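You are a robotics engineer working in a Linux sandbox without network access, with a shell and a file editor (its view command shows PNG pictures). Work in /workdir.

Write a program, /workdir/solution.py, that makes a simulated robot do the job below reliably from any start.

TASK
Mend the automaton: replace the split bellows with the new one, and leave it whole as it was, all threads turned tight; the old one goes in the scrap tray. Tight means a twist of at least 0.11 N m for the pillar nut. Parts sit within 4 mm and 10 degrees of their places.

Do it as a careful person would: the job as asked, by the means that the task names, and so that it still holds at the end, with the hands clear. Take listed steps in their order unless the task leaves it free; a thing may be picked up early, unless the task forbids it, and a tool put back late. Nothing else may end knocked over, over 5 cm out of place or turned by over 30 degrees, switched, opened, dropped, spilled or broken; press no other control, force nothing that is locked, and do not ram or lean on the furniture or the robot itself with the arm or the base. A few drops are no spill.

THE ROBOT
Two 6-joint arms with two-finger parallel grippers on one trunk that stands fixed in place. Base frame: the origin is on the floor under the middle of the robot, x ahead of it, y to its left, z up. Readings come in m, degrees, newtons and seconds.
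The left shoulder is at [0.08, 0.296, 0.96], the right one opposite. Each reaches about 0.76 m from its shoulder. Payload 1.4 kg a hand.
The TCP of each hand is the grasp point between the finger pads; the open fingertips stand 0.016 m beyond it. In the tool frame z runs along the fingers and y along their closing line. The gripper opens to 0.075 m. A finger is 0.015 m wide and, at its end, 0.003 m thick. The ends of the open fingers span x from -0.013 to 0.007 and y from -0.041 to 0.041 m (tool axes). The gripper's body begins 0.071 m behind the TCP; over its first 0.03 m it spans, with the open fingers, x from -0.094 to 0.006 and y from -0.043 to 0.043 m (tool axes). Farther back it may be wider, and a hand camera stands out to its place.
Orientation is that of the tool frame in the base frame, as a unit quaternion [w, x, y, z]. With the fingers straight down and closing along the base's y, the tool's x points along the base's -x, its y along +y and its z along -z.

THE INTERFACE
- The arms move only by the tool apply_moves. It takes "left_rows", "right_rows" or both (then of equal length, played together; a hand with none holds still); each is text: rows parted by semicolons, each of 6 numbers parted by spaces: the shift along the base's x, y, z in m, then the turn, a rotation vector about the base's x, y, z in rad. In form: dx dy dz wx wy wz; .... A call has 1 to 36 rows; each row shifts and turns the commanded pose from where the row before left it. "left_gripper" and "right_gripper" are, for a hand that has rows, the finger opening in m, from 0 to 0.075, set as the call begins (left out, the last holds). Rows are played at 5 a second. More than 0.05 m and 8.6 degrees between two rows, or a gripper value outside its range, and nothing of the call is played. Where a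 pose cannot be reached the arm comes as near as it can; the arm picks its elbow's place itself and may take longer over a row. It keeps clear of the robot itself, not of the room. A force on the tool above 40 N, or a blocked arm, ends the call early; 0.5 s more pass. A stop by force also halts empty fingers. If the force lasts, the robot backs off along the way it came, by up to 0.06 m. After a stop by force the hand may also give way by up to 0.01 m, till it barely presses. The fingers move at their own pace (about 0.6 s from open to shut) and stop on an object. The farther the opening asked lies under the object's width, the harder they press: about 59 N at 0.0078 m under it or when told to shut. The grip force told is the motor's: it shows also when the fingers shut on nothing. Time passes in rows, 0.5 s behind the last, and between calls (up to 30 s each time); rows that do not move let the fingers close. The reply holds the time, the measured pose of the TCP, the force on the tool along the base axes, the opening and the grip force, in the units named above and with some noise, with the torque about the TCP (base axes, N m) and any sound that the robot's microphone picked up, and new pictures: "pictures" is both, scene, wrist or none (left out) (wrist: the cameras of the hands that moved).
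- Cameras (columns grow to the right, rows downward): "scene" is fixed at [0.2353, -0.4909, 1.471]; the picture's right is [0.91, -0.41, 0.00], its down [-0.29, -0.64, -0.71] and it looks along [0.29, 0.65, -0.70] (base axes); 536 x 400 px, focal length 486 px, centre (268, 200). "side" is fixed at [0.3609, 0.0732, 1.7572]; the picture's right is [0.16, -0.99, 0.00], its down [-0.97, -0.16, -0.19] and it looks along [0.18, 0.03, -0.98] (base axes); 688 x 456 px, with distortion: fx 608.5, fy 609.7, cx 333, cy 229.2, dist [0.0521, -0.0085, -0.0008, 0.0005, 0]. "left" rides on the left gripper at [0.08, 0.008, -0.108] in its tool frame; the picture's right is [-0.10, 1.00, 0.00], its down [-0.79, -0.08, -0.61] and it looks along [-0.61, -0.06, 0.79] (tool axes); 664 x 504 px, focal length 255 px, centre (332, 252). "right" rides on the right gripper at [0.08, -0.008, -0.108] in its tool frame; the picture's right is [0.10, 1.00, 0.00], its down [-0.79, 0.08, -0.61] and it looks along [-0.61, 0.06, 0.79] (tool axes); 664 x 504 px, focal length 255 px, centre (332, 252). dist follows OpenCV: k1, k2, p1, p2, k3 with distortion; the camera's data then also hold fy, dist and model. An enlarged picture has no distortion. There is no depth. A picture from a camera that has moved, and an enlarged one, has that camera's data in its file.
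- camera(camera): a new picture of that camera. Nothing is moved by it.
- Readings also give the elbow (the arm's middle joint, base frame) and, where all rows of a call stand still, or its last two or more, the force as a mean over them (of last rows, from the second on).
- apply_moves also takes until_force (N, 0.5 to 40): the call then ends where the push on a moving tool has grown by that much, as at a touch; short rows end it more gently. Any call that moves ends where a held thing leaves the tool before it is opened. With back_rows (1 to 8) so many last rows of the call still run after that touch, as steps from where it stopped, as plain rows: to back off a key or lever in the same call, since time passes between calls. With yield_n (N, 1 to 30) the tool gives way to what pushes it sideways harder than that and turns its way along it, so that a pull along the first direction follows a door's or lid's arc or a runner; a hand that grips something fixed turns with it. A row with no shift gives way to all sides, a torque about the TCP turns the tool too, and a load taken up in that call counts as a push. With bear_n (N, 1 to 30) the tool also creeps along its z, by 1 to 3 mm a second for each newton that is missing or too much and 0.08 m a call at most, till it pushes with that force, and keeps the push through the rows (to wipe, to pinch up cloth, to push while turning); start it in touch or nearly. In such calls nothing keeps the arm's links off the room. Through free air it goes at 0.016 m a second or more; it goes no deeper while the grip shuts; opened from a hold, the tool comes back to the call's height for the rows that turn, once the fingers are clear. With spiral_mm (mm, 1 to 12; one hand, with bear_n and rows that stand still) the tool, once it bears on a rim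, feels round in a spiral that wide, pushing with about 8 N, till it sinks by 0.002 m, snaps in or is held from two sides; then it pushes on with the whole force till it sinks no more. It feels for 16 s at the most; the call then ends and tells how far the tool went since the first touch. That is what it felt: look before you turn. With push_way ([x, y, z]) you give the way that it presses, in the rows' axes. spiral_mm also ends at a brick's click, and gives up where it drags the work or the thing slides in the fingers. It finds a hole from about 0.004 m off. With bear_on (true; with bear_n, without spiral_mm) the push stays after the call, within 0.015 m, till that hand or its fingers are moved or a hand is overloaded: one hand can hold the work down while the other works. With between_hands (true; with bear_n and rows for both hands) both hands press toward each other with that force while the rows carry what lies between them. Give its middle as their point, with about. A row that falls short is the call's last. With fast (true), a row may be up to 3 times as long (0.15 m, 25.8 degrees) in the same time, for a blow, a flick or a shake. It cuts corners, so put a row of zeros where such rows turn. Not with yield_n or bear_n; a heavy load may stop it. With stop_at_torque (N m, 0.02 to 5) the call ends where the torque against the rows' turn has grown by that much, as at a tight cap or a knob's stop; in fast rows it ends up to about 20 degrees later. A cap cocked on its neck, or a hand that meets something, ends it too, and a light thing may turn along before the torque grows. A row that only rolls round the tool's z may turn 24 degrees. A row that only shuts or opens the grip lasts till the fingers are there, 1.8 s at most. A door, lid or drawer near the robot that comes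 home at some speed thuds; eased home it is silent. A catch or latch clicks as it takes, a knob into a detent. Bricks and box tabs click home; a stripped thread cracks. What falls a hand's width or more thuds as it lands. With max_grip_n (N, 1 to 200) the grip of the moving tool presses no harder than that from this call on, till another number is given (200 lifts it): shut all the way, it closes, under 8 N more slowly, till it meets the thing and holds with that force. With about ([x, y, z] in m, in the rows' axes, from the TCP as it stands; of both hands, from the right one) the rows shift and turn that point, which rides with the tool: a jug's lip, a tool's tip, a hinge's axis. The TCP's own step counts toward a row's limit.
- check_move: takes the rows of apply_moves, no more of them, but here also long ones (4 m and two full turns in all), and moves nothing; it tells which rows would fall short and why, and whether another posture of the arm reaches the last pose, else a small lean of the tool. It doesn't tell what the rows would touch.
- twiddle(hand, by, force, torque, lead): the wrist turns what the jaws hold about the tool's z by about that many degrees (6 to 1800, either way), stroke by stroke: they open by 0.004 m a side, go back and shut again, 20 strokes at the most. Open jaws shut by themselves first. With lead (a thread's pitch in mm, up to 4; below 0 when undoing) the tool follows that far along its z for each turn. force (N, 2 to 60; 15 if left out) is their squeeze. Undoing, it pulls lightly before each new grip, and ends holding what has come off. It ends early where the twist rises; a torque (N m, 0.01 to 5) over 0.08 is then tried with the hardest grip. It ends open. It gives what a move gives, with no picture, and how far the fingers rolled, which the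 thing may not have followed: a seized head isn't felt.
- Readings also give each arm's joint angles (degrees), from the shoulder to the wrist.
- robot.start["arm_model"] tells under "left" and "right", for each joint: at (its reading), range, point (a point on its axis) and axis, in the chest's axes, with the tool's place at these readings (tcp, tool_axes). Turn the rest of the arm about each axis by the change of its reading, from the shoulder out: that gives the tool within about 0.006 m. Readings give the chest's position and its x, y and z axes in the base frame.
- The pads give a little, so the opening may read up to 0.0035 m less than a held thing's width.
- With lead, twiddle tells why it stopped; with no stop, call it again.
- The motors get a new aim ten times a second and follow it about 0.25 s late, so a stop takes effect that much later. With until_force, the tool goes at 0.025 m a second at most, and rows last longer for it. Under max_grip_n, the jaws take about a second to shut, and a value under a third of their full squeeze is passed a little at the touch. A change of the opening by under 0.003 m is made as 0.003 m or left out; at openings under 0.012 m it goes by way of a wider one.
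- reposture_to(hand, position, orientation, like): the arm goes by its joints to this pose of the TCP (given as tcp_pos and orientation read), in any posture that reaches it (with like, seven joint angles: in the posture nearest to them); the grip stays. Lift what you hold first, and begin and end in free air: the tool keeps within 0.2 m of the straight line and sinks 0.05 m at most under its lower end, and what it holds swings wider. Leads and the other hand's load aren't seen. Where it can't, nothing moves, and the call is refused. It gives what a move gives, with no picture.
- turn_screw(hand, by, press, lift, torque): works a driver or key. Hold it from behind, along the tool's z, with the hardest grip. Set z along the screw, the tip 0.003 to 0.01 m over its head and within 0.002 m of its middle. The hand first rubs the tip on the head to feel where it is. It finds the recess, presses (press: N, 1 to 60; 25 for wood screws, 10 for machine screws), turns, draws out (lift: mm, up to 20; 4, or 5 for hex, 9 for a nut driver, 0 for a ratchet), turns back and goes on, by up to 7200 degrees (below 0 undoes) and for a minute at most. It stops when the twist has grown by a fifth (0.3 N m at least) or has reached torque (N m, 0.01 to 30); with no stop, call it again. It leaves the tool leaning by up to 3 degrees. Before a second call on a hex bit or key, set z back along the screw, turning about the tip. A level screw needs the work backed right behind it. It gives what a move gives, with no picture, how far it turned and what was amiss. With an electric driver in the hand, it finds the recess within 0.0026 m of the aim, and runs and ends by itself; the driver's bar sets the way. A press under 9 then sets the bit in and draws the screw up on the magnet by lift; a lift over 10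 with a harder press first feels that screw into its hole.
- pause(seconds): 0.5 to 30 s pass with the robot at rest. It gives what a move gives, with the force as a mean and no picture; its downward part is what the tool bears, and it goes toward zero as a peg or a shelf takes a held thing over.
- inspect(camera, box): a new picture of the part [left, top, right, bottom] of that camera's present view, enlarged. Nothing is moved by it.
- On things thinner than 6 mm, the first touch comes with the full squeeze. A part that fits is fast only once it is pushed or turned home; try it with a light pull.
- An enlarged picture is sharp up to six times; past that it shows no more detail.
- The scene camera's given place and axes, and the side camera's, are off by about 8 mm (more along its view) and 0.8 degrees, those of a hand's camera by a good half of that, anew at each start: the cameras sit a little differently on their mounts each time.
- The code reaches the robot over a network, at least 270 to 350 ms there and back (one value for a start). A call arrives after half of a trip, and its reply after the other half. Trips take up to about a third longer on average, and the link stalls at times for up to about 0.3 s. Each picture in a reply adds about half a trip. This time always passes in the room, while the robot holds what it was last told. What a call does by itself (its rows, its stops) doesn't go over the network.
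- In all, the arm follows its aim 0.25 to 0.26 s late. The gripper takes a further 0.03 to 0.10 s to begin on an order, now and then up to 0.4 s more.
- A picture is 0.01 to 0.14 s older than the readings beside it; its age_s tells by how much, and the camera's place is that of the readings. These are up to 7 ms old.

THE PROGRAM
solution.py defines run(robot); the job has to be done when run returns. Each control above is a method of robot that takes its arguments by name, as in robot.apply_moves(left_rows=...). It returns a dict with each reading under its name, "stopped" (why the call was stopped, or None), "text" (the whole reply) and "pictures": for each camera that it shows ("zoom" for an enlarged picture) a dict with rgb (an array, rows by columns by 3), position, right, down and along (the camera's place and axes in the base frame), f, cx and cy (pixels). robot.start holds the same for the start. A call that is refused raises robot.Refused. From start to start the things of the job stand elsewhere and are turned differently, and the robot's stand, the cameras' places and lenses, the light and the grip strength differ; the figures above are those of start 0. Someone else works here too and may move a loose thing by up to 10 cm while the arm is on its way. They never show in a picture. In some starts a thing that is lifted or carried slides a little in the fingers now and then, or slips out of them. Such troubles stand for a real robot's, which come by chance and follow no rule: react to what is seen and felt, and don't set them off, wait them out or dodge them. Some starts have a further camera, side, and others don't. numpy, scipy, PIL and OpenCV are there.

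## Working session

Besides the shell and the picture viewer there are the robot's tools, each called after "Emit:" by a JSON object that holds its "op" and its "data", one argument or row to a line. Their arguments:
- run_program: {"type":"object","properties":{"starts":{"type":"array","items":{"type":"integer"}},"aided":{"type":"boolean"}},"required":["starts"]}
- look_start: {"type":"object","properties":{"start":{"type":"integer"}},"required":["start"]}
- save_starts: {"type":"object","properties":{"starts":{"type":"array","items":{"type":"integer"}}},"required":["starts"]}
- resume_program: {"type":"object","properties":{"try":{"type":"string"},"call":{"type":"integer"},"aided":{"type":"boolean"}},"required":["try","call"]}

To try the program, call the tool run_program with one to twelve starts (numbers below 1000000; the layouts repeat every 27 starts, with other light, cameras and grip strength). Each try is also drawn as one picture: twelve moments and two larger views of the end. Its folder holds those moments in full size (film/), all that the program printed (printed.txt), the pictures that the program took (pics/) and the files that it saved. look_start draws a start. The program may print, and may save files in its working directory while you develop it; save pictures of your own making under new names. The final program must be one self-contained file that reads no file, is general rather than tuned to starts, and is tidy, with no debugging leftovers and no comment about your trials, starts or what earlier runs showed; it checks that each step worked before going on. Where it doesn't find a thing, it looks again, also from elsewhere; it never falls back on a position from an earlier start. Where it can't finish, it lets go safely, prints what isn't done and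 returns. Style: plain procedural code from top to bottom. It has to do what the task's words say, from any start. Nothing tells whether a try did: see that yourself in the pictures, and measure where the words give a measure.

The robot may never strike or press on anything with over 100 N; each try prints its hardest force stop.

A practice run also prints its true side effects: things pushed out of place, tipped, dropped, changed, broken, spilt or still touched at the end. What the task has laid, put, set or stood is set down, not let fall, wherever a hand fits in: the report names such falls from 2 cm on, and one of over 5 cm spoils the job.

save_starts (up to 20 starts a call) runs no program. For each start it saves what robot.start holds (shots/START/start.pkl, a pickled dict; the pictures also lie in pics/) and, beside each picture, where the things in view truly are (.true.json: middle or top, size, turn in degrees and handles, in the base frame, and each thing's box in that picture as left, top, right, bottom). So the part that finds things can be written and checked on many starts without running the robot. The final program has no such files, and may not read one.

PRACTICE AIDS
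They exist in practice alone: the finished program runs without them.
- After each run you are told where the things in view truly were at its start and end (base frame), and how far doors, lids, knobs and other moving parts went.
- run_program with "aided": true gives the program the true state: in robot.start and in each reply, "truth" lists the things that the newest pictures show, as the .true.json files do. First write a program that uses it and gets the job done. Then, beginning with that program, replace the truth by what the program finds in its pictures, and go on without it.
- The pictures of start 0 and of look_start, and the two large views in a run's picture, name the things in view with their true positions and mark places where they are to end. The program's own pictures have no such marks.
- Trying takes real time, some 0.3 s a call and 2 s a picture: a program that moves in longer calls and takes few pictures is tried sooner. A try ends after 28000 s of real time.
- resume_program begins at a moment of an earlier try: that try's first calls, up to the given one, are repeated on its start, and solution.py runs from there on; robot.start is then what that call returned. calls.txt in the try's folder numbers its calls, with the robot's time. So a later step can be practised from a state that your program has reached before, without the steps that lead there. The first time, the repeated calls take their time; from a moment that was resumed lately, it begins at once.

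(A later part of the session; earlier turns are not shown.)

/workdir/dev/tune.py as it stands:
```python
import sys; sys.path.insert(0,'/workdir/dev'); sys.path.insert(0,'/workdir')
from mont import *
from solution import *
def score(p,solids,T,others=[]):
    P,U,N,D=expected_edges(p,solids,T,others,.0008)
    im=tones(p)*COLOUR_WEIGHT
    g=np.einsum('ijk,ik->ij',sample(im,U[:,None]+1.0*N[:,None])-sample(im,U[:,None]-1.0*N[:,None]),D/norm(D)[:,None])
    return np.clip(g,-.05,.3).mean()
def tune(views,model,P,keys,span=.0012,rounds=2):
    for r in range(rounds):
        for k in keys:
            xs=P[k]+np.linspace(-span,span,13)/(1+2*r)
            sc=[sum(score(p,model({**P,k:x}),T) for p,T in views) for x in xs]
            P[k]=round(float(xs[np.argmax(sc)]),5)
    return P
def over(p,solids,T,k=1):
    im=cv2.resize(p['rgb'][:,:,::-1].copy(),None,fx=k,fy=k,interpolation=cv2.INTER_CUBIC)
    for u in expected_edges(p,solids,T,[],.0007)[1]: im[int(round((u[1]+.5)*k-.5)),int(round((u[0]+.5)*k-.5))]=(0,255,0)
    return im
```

```bash
cd /workdir && cat src/g_job.py dev/hooks.py dev/mk.py dev/e9.py
```

```text
# ---------------------------------------------------------------- the job

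BENCH = np.array([.46, .05, .74])  # the part of the bench before the robot, where the search begins
ATTEMPTS = 6


def new_job(robot):
    job = dict(robot=robot, things={})
    job['hands'] = {side: new_hand(job, side) for side in ('left', 'right')}
    bed = add_thing(job, 'bed', bed_solids(), frame(BENCH))
    for name, solids, kind, place in (
            ('plate', plate_solids(), PLATE, (0, 0, PLATE_Z)),
            ('old bellows', bellows_solids(OLD_FOLDS), BELLOWS, (0, BELLOWS_Y, FLOOR_Z)),
            ('left nut', nut_solids(), NUT, (0, PILLAR_Y, NUT_Z)),
            ('right nut', nut_solids(), NUT, (0, -PILLAR_Y, NUT_Z))):
        add_thing(job, name, solids, frame(place), bed, home=frame(place), **kind)
    add_thing(job, 'finch', finch_solids(), frame(), job['things']['plate'])
    return job


def calibrate_camera(job, hand):
    """Picture the fingertips before several grounds, on the way out to the side."""
    side, pictures = np.sign(hand['arm']['point'][0][1]), []
    for y, tilt in ((.13, 0), (.22, 0), (.33, 0), (.33, 15), (.22, 15), (.38, -8)):
        travel(job, hand, grasp((.3, side * y, .98), 0, tilt), gap=WIDE_OPEN, rest=1)
        pictures.append(fingertip_picture(job, hand))
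        if len(pictures) >= 3 and calibrate(hand, pictures):
            return park(job, hand)
    raise Mishap(f"the {hand['name']} camera doesn't show the fingertips")


def survey(job):
    """Find the automaton, the bare parts of the table round it and the new bellows."""
    left, bed = job['hands']['left'], job['things']['bed']
    calibrate_camera(job, job['hands']['right'])
    calibrate_camera(job, left)
    find(job, left, bed, BENCH, .2, range(-30, 31, 6))
    sight_bed(job, left, FAR[1:])
    middle = where(bed)[:3, 3]
    x, y = np.meshgrid(np.arange(.25, middle[0] + .15, .005), middle[1] + np.arange(-.25, .35, .005))
    job.update(cells=np.dstack([x, y, 0 * x + middle[2]]), bare=np.zeros(x.shape, bool))
    for _ in lookouts(job, left, middle + (0, .05, 0), 4):
        if sight_bed(job, left, FAR):
            scan_table(job, left)
    new = add_thing(job, 'new bellows', bellows_solids(NEW_FOLDS), frame(),
                    home=job['things']['old bellows']['home'], **BELLOWS)
    find(job, left, new, middle + (0, .05, 0), .3, range(0, 180, 15))


def look_again(job, hand, thing):
    """After a mishap: lift the hand clear and find out where the bed and the thing are."""
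    bed = job['things']['bed']
    table = where(bed)[2, 3]
    below = upright(np.r_[where(thing)[:2, 3], table], yaw_of(where(thing)))
    if thing['parent'] is hand and not holds(hand, thing):
        put(thing, below)
    held = thing['parent'] is hand
    if not held:
        set_fingers(job, hand, thing['opening'])
    draw_back(job, hand, np.clip(table + .15 - hand['pose'][2, 3], 0, .03 if held else .1))
    if not sight_bed(job, hand, FAR):
        find(job, hand, bed, where(bed)[:3, 3], .2, yaw_of(where(bed)) + np.arange(-30, 31, 6))
    if held or (thing['parent'] is None and sight_loose(job, hand, thing, FAR[:2])):
        return
    if thing['parent'] is bed or norm(below[:2, 3] - seats(job, thing)[0][:2, 3]) < .03:
        put(thing, where(thing) if thing['parent'] is bed else seats(job, thing)[0], bed)
        seen = sight_seated(job, hand, thing)
        if seen is not None:
            return put(thing, seen, bed)
    put(thing, below)
    find(job, hand, thing, below[:3, 3], .2, ANY_YAW)


def lay_aside(job, hand, thing):
    """Stand a part on the bare table, unless it is there already."""
    if thing['parent'] is None:
        return
    if thing['parent'] is not hand:
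        (unscrew if thing['proud'] else pick)(job, hand, thing)
    goal = choose_goal(job, hand, thing, bare_spots(job, thing))
    for _ in range(4):
        say('SPOT', mm(inv(where(job['things']['bed'])) @ goal))  #dev
        go(job, hand, raised(goal, .04) @ inv(thing['pose']))
        sight_bed(job, hand, FAR[:1])
        scan_table(job, hand)
        spots = bare_spots(job, thing)
        if any(norm(spot[:3, 3] - goal[:3, 3]) < .001 for spot in spots):
            set_down(job, hand, thing, goal)
            return locate(job, hand, thing)
        goal = choose_goal(job, hand, thing, spots)
    raise Mishap(f"there is no room for the {thing['name']}")


def scrap(job, hand, thing):
    """Put the old bellows in the tray."""
    middle = where(job['things']['bed'])[:3, 3]
    tray = job['things'].get('tray') or add_thing(job, 'tray', tray_solids(), frame())
    insides = [upright((0, 0, .004), yaw) for yaw in ANY_YAW]
    if thing['parent'] is not hand:
        any(sight_bed(job, hand, FAR[1:]) for _ in lookouts(job, hand, middle - (0, .05, 0)))
        find(job, hand, tray, middle - (0, .27, 0), .2, range(0, 180, 10))
        pick(job, hand, thing, [where(tray) @ pose for pose in insides])
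    goals = handiest(hand, thing, [where(tray) @ pose for pose in insides])
    inside = inv(where(tray)) @ choose_goal(job, hand, thing, goals)
    go(job, hand, raised(where(tray) @ inside, .045) @ inv(thing['pose']))
    if not sight_loose(job, hand, tray, FAR):
        find(job, hand, tray, where(tray)[:3, 3], .2, range(0, 180, 10))
    go(job, hand, raised(where(tray) @ inside, .04) @ inv(thing['pose']))
    set_down(job, hand, thing, where(tray) @ inside)
    sight_loose(job, hand, thing)
    if (np.abs(inv(where(tray)) @ where(thing))[:3, 3] > (.045, .03, .018)).any():
        raise Mishap('the old bellows is not in the tray')


def bring(job, hand, thing):
    """Take a part from the table to its place; one that is held or sits askew is gripped anew."""
    lay_aside(job, hand, thing)
    pick(job, hand, thing, seats(job, thing))
    seat(job, hand, thing)


def put_in(job, hand, thing):
    """Put the new bellows or the plate in its place."""
    if thing['parent'] is job['things']['bed'] and lies_right(job, hand, thing):
        return
    bring(job, hand, thing)
    if not lies_right(job, hand, thing):
        raise Mishap(f"the {thing['name']} doesn't sit right")


def screw_on(job, hand, nut):
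    """Set a nut on its stud, run it down and tighten it."""
    if nut['parent'] is not job['things']['bed']:
        bring(job, hand, nut)
    begin_strokes(job, hand, nut)
    run_down(job, hand, nut)
    tighten(job, hand, nut)
    if not lies_right(job, hand, nut):
        raise Mishap(f"the {nut['name']} doesn't sit right")


def persist(job, hand, step, thing):
    """Do a step, and after a mishap look again and take it up from where things are."""
    for attempt in range(ATTEMPTS):
        try:
            job['tag'] = step.__name__  #dev
            say('=====', step.__name__, thing['name'], hand['reply']['time_s'])  #dev
            for other in job['hands'].values():
                if other is not hand:
                    park(job, other)
            if attempt:
                look_again(job, hand, thing)
            return step(job, hand, thing)
        except Mishap as mishap:
            say('MISHAP', mishap)  #dev
            tr(job, hand, thing)  #dev
            if attempt == ATTEMPTS - 1:
                raise
            print(f'Trying again: {mishap}.')


def clear_hand(job, hand):
    """Stand what the hand still holds on the table, and take the hand away."""
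    thing = load_of(job, hand)
    try:
        if thing and holds(hand, thing):
            lay_aside(job, hand, thing)
    except Mishap as mishap:
        print(f'While letting go: {mishap}.')
    try:
        if thing and thing['parent'] is hand:
            if holds(hand, thing):
                sink(job, hand, raised(hand['pose'], where(job['things']['bed'])[2, 3] - where(thing)[2, 3]))
            release(job, hand, thing)
        if hand['gap'] < NUT['width'] + .004:
            set_fingers(job, hand, NUT['opening'])
        park(job, hand)
    except Mishap as mishap:
        print(f'While drawing back: {mishap}.')


STEPS = (('left', lay_aside, 'left nut', 'take off the left nut'),
         ('left', lay_aside, 'right nut', 'take off the right nut'),
         ('left', lay_aside, 'plate', 'lift off the top plate'),
         ('right', scrap, 'old bellows', 'put the split bellows in the tray'),
         ('left', put_in, 'new bellows', 'put in the new bellows'),
         ('left', put_in, 'plate', 'put back the top plate'),
         ('left', screw_on, 'left nut', 'screw on the left nut'),
         ('left', screw_on, 'right nut', 'screw on the right nut'))


def run(robot):
    job, done = new_job(robot), 0
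    try:
        survey(job)
        for side, step, name, _ in STEPS:
            checkpoint(job, done)  #dev
            persist(job, job['hands'][side], step, job['things'][name])
            done += 1
        print('The bellows is changed and both nuts are tight.')
    except (Mishap, robot.Refused) as mishap:
        say('GAVE UP', mishap)  #dev
        print(f'Stopped: {mishap}. Not done: ' + '; '.join(step[3] for step in STEPS[done:]) + '.')
    for hand in job['hands'].values():
        clear_hand(job, hand)
# ---- development hooks
import pickle, base64, zlib, time
np.set_printoptions(precision=2, suppress=True, linewidth=200)
LOG = []
def say(*a):
    with open('log.txt', 'a') as f: print(*a, file=f)
def mm(T): return np.r_[T[:3, 3] * 1000, np.degrees(turn_of(T))]
def md(e): return np.r_[e[:3] * 1000, np.degrees(e[3:])]
def keep_picture(job, hand, reply):
    p = reply['pictures']['zoom']
    LOG.append(dict(tag=job.get('tag', ''), jpg=cv2.imencode('.jpg', p['rgb'][:, :, ::-1], [1, 93])[1], pic={k: p[k] for k in ('f', 'cx', 'cy')},
        truth=reply.get('truth'), side=hand['name'], true=hand['pose'], mount=hand['mount'], gap=hand['gap'], read=hand['reading'], q=hand['joints'],
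        things={n: (where(t), t['parent'] and t['parent']['name']) for n, t in job['things'].items()}))
def note_fit(job, hand, thing, picture, solids, others, prior, pose, quality, reach):
    LOG[-1].update(thing=thing['name'], prior=prior, pose=pose, quality=quality, tag=LOG[-1]['tag'] + ' ' + thing['name'] + ' %.2f' % quality,
        spots=expected_edges(picture, solids, pose, others, .0007)[1].astype(np.float32))
    d = difference(eye(hand) @ prior, eye(hand) @ pose)
    if thing['name'] == 'bed': d = difference(hand['pose'], where(thing) @ inv(pose) @ hand['mount'])
    say('  #%d look %s %s q %.2f reach %g' % (len(LOG) - 1, hand['name'][0], thing['name'], quality, reach), md(d).round(1))
def state(job, hand, tag, thing=None):
    r = hand['reply']; n = hand['name']; B = inv(where(job['things']['bed'])); T = B @ hand['pose'] @ PINCH
    thing = thing or load_of(job, hand)
    say(' %-6s' % tag, 't', r['time_s'], 'pinch', (T[:3, 3] * 1000).round(1), 'yaw %.0f' % yaw_of(T), 'lag', md(difference(hand['reading'], hand['command']))[:3].round(1), 'F', r[n + '_force'], 'Tz', r[n + '_torque'][2], 'gap', hand['gap'],
        ('thing %s' % mm(B @ where(thing)).round(1)) if thing else '', [l for l in r['text'].split('\n') if 'sound' in l or 'heard' in l] or '')
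TRUE = {'left nut': 'pillar nut', 'right nut': 'pillar nut', 'plate': 'top plate', 'old bellows': 'split bellows', 'new bellows': 'new bellows', 'bed': 'movement bed'}
def tr(job, hand, thing):
    T = LOG[-1]['truth'] if LOG else None
    if T: say('    TR', [(t['name'][:9], t['centre'], t['yaw'], t['tilt']) for t in T if 'centre' in t and t['name'] in (TRUE.get(thing['name']), 'movement bed')])
def true_thing(job, n):
    t = [t for t in job['robot'].start['truth'] if t['name'] == n and 'centre' in t][0]
    return upright(np.r_[t['centre'][:2], .74], t['yaw'] + 90)
class Counter:
    def __init__(s, robot): s._r = robot; s.n = 0
    def __getattr__(s, k):
        v = getattr(s._r, k)
        if k in ('start', 'Refused'): return v
        def f(**kw):
            s.n += 1
            return v(**kw)
        return f
def checkpoint(job, number):
    job['done'] = number + len(ALL_STEPS) - len(STEPS); name = str(job['done'])
    r = job.pop('robot'); pickle.dump(job, open('ck_%s.pkl' % name, 'wb')); job['robot'] = r
    say('CHECKPOINT', name, 'call', r.n, 'wall', round(time.time() - T0)); pickle.dump(LOG, open('log.pkl', 'wb'))
def restore(robot):
    job = pickle.loads(zlib.decompress(base64.b64decode(STATE))); job['robot'] = robot
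    for t in job['things'].values():
        k = t['name'].split()[-1]
        if k + '_solids' in globals() and k != 'bellows': t['solids'] = globals()[k + '_solids']()
        if k.upper() in ('NUT', 'PLATE', 'BELLOWS'): t.update(globals()[k.upper()])
        if k == 'bellows': t['solids'] = bellows_solids(NEW_FOLDS if 'new' in t['name'] else OLD_FOLDS)
    return job
def juggle(job, hand, thing):
    while thing.get('juggled', 0) < JUGGLE:
        if thing['parent'] is None: pick(job, hand, thing)
        lay_aside(job, hand, thing); thing['juggled'] = thing.get('juggled', 0) + 1
JUGGLE = globals().get('JUGGLE', 0)
if JUGGLE: STEPS = STEPS[:1] + (('left', juggle, 'left nut', 'j'),) + STEPS[1:4] + (('left', juggle, 'new bellows', 'j'),) + STEPS[4:5] + (('left', juggle, 'plate', 'j'),) + STEPS[5:]
ALL_STEPS = STEPS
if 'STATE' in globals():
    new_job = restore; survey = lambda job: None
    STEPS = STEPS[pickle.loads(zlib.decompress(base64.b64decode(STATE)))['done']:]
_run = run
def run(robot):
    global T0; T0 = time.time()
    try: _run(Counter(robot))
    except Exception:
        import traceback; say(traceback.format_exc()); raise
    finally: pickle.dump(LOG, open('log.pkl', 'wb')); say('END wall', round(time.time() - T0))
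"""mk.py [experiment.py|-] [checkpoint.pkl] -> solution.py ; mk.py final -> tidy build"""
import sys,glob,base64,zlib,subprocess
src=''.join(open(f).read() for f in sorted(glob.glob('/workdir/src/*.py')))
a=sys.argv[1:]
if a and a[0]=='final':
    src=''.join(l for l in src.splitlines(True) if not l.rstrip().endswith('#dev'))
else:
    if a and a[0]!='-': src+=open(a[0]).read()
    if len(a)>1: src+='\nSTATE=%r\n'%base64.b64encode(zlib.compress(open(a[1],'rb').read()))
    src+='\n'+open('/workdir/dev/hooks.py').read()
open('/workdir/solution.py','w').write(src)
subprocess.run(['python3','-c','import solution'],cwd='/workdir')
JUGGLE = 3
```

```bash
cd /workdir && cat dev/mont.py dev/lg.py dev/sm.py dev/t_plan.py; ls runs | tail -30; grep -n "MISHAP\|comb\|FOUND" runs/017_start16/log.txt | head -50
```

```text
"""mont.py RUN "[idx]" cols width [overlay 0/1]"""
import pickle,sys,numpy as np,cv2
def mont(ims,out,cols=3,w=None):
    if w: ims=[cv2.resize(i,(w,int(w*504/664)),interpolation=cv2.INTER_AREA) for i in ims]
    while len(ims)%cols: ims.append(np.zeros_like(ims[0]))
    cv2.imwrite(out,np.vstack([np.hstack(ims[i:i+cols]) for i in range(0,len(ims),cols)]))
def load(run):
    L=pickle.load(open(run+'/log.pkl','rb'))
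    return L
def pic(l): return dict(l['pic'],rgb=cv2.imdecode(l['jpg'],1)[:,:,::-1])
def show(l,i,spots=None):
    im=cv2.imdecode(l['jpg'],1)
    if spots is not None:
        for u in spots: im[int(round(u[1])),int(round(u[0]))]=(0,255,0)
    im=cv2.resize(im,(664,504)); cv2.putText(im,'%d %s'%(i,l['tag']),(5,20),0,0.6,(0,255,0),2); return im
if __name__=='__main__':
    L=load(sys.argv[1]); a=sys.argv
    ims=[show(L[i],i,L[i].get('spots') if len(a)<6 or a[5]=='1' else None) for i in eval(a[2])]
    mont(ims,'/workdir/dev/out.png',int(a[3]) if len(a)>3 else 3,int(a[4]) if len(a)>4 else None)
"""lg.py RUN from_regex [n] [skip_regex]: compact log view"""
import sys,re
L=open(sys.argv[1]+'/log.txt').read().split('\n'); n=int(sys.argv[3]) if len(sys.argv)>3 else 60
i=next(k for k,l in enumerate(L) if re.search(sys.argv[2],l)); out=0
for l in L[i:]:
    if len(sys.argv)>4 and re.search(sys.argv[4],l): continue
    l=re.sub(r'np.float64|[\'",]','',l); l=re.sub(r'\s+',' ',l); l=re.sub(r'\[ ','[',l); l=re.sub(r'\. |\.\]',lambda m:m.group(0)[1],l); l=l.replace(' reach 0 ',' ').replace('look ','').replace('0.','.') if 0 else l.replace(' reach 0 ',' ').replace('look ','')
    print(l[:210]); out+=1
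    if out>=n: break
"""sm.py RUNPREFIX: one-glance summary of each try"""
import sys,glob,re
for d in sorted(glob.glob('/workdir/runs/%s_*'%sys.argv[1]),key=lambda d:int(d.split('start')[-1])):
    try: L=open(d+'/log.txt').read().split('\n')
    except Exception: print(d,'no log'); continue
    out=[]
    for l in L:
        if l.startswith('CHECKPOINT'): out.append('|%s@%s'%(l.split()[1],l.split()[3]))
        elif re.match('MISHAP|GAVE|BED MOVED|SEATED|END|.*Error',l): out.append(re.sub(r'\s+',' ',l).replace('MISHAP the','!').replace('SEATED','S').replace('variant ','v').replace(' tries ','/')[:70])
        elif l.startswith('STOP') and 'torque grew' not in l: out.append('STOP:'+re.sub(r'.*hand\)?:? ','',l)[:40])
    print(d.split('/')[-1],' '.join(out))
import sys,json,glob,time; sys.path.insert(0,'dev')
from tune import *
import solution
solution.say=lambda *a: None
def tp(T,n):
    t=[t for t in T if t['name']==n and 'centre' in t]
    return upright(np.r_[t[0]['centre'][:2],.74],t[0]['yaw']+90) if t else None
def desc(pose): return '%4.0f/%2.0f'%(yaw_of(pose),np.degrees(np.arccos(-pose[2,2])))
for s in range(int(sys.argv[1]),20,2):
    d=pickle.load(open(f'shots/{s}/start.pkl','rb')); T=sum([json.load(open(f))['things'] for f in glob.glob(f'shots/{s}/pics/*.true.json')],[])
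    B,N,TR=tp(T,'movement bed'),tp(T,'new bellows'),tp(T,'scrap tray'); t0=time.time()
    job=new_job(type('r',(),dict(start=d))); L,R=job['hands'].values(); th=job['things']; put(th['bed'],B)
    new=add_thing(job,'new bellows',bellows_solids(NEW_FOLDS),N,home=th['old bellows']['home'],**BELLOWS)
    line='%2d bed %s new %s'%(s,B[:2,3],N[:2,3])
    def tryit(f):
        try: return f()
        except Mishap as e: return 'FAIL'
    for n in ('left nut','right nut'):
        tryit(lambda: plan_strokes(job,L,th[n])); line+=' %s %s %s'%(n[0],th[n].get('tilt'),np.round(th[n].get('ends',0)))
    for n in ('left nut','right nut'): put(th[n],frame((0,0,0)))
    line+=' plate '+tryit(lambda: desc(choose_hold(job,L,th['plate'],())))
    put(th['plate'],frame())
    o=th['old bellows']; line+=' old '+tryit(lambda: desc(where(o)@choose_hold(job,R,o,[TR@upright((0,0,.004),y) for y in ANY_YAW])))
    put(o,frame())
    line+=' new '+tryit(lambda: desc(N@choose_hold(job,L,new,[B@new['home']@upright((0,0,0),y) for y in (0,180)])))
    print(line,'%.0fs'%(time.time()-t0),flush=True)
009_start3
009_start8
009_start9
010_start0
011_start0
012_start0
013_start0
013_start3
013_start9
014_start0
014_start1
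014_start5
014_start9
015_start0
015_start12
015_start16
015_start2
015_start3
015_start5
015_start7
015_start9
016_start0
017_start0
017_start12
017_start14
017_start16
017_start2
017_start5
017_start7
017_start9
6:   comb 0.25 [478.  36.   0.]
7:   comb 0.10 [ 210. -200.  -30.]
8:   comb 0.10 [ 210. -100.   24.]
10:FOUND bed [480.14  40.05 739.41  -0.     0.     0.22]
22:   comb 0.51 [554.14 184.05 105.  ]
23:   comb 0.19 [670.14  28.05  75.  ]
24:   comb 0.19 [782.14 332.05  30.  ]
26:FOUND new bellows [546.45 182.72 734.84  -0.    -0.   102.58]
207:MISHAP the right nut has slipped out of the fingers
233:   comb 0.11 [576.36 195.82 165.  ]
234:   comb 0.10 [332.36 -72.18   0.  ]
239:   comb 0.11 [576.36 179.82  15.  ]
240:   comb 0.10 [ 432.36 -172.18   45.  ]
243:MISHAP the right nut can't be found
269:   comb 0.12 [ 576.36  195.82 -120.  ]
270:   comb 0.10 [332.36 -72.18   0.  ]
275:   comb 0.11 [ 576.36  183.82 -105.  ]
276:   comb 0.10 [ 432.36 -172.18   45.  ]
279:MISHAP the right nut can't be found
305:   comb 0.11 [ 576.36  195.82 -120.  ]
306:   comb 0.10 [332.36 -72.18 -30.  ]
311:   comb 0.11 [576.36 183.82  45.  ]
312:   comb 0.10 [ 432.36 -172.18 -105.  ]
315:MISHAP the right nut can't be found
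341:   comb 0.10 [332.36 -72.18   0.  ]
345:   comb 0.10 [576.36 183.82   0.  ]
346:   comb 0.10 [ 432.36 -172.18 -105.  ]
349:MISHAP the right nut can't be found
373:   comb 0.11 [584.36 215.82 120.  ]
377:   comb 0.10 [580.36 187.82 -60.  ]
378:   comb 0.10 [332.36 -72.18   0.  ]
383:   comb 0.11 [576.36 183.82  45.  ]
384:   comb 0.10 [ 432.36 -172.18 -105.  ]
387:MISHAP the right nut can't be found
```

```bash
cd /workdir && cat dev/tune.py dev/refit.py | head -80; python3 dev/mont.py runs/017_start16 "[92,94]" 2 664 0
```

```text
import sys; sys.path.insert(0,'/workdir/dev'); sys.path.insert(0,'/workdir')
from mont import *
from solution import *
def score(p,solids,T,others=[]):
    P,U,N,D=expected_edges(p,solids,T,others,.0008)
    im=tones(p)*COLOUR_WEIGHT
    g=np.einsum('ijk,ik->ij',sample(im,U[:,None]+1.0*N[:,None])-sample(im,U[:,None]-1.0*N[:,None]),D/norm(D)[:,None])
    return np.clip(g,-.05,.3).mean()
def tune(views,model,P,keys,span=.0012,rounds=2):
    for r in range(rounds):
        for k in keys:
            xs=P[k]+np.linspace(-span,span,13)/(1+2*r)
            sc=[sum(score(p,model({**P,k:x}),T) for p,T in views) for x in xs]
            P[k]=round(float(xs[np.argmax(sc)]),5)
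    return P
def over(p,solids,T,k=1):
    im=cv2.resize(p['rgb'][:,:,::-1].copy(),None,fx=k,fy=k,interpolation=cv2.INTER_CUBIC)
    for u in expected_edges(p,solids,T,[],.0007)[1]: im[int(round((u[1]+.5)*k-.5)),int(round((u[0]+.5)*k-.5))]=(0,255,0)
    return im
"""helpers to redo logged fits offline"""
import sys; sys.path.insert(0,'/workdir/dev')
from tune import *
import solution
solution.say=lambda *a: None
MAKE={'bed':bed_solids,'plate':plate_solids,'finch':finch_solids,'left nut':nut_solids,'right nut':nut_solids,'tray':tray_solids,'old bellows':lambda:bellows_solids(OLD_FOLDS),'new bellows':lambda:bellows_solids(NEW_FOLDS)}
def scene(l):
    T=l['things']; n=l['thing']
    def rides(a): return a==n or (a in T and T[a][1] is not None and rides(T[a][1]))
    view=l['true']@inv(l['mount'])
    S=[b for a in T if rides(a) for b in placed(MAKE[a](),inv(T[n][0])@T[a][0])]
    O=[b for a in T if not rides(a) for b in placed(MAKE[a](),inv(view)@T[a][0])]+placed(hand_solids(l['gap']),l['mount'])
    ext=points_of([b for b in S if b['fitted']]); return S,O,norm(np.ptp(ext,axis=0))/100
def marks(l,i):
    p=pic(l); S,O,sp=scene(l); P,U,N,D=expected_edges(p,S,l['pose'],O,sp)
    scale=p['f']/np.median(apply(l['pose'],P)[:,2]); off,w=seek_edges(p,U,N,D,int(max(3,.4*max(sp,.001)*scale)))
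    im=cv2.resize(p['rgb'][:,:,::-1].copy(),None,fx=1.5,fy=1.5)
    for u,o,ww in zip(U,off,w): cv2.circle(im,(int(u[0]*1.5),int(u[1]*1.5)),1,(0,0,255) if ww==0 else (0,255,0) if abs(o)<max(1.05,.0005*scale) else (255,0,255),-1)
    return im
```

View /workdir/dev/out.png

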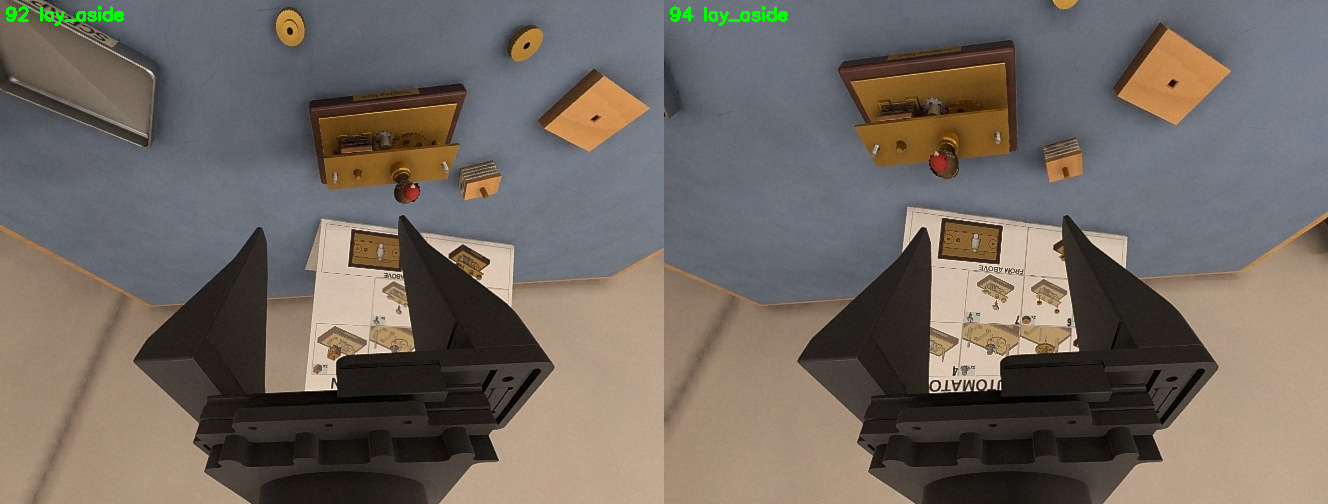

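```bash
cd /workdir && grep -n "look l left nut" runs/017_start2/log.txt | awk '{print $2,$8}' | tr '\n' ' '; echo; grep -n "look l left nut" runs/017_start9/log.txt | awk '{print $2,$8}' | tr '\n' ' '
```

```text
#29 0.94 #31 0.95 #33 0.96 #36 0.91 #37 0.98 #39 1.00 #40 0.98 #41 0.98 #44 0.98 #45 0.98 #47 1.00 #48 0.98 #49 0.98 #52 0.98 #53 0.98 #55 0.99 #56 0.99 #57 0.98 #60 0.98 #61 0.99 #177 0.99 #178 0.99 #179 0.99 #180 0.98 #182 0.98 #184 0.95 #199 0.94 #201 0.94 #203 0.96 #205 0.88 #207 0.81 
#29 0.95 #31 0.96 #33 0.96 #36 0.98 #37 0.96 #39 0.97 #40 0.99 #41 0.99 #44 0.98 #45 0.99 #47 0.98 #48 0.99 #49 0.98 #52 0.98 #53 0.99 #55 0.97 #56 0.98 #57 0.96 #60 0.98 #61 0.98 #177 0.97 #178 0.98 #179 0.97 #180 0.98 #182 0.99 #184 0.96 #195 0.97 #197 0.97 #199 0.92 #201 0.93 #203 0.92 
```

```bash
cd /workdir && python3 dev/mont.py runs/017_start2 "[29,33,36,39,41,184,199,203,207]" 3 400 0
```

```text
(no output)
```

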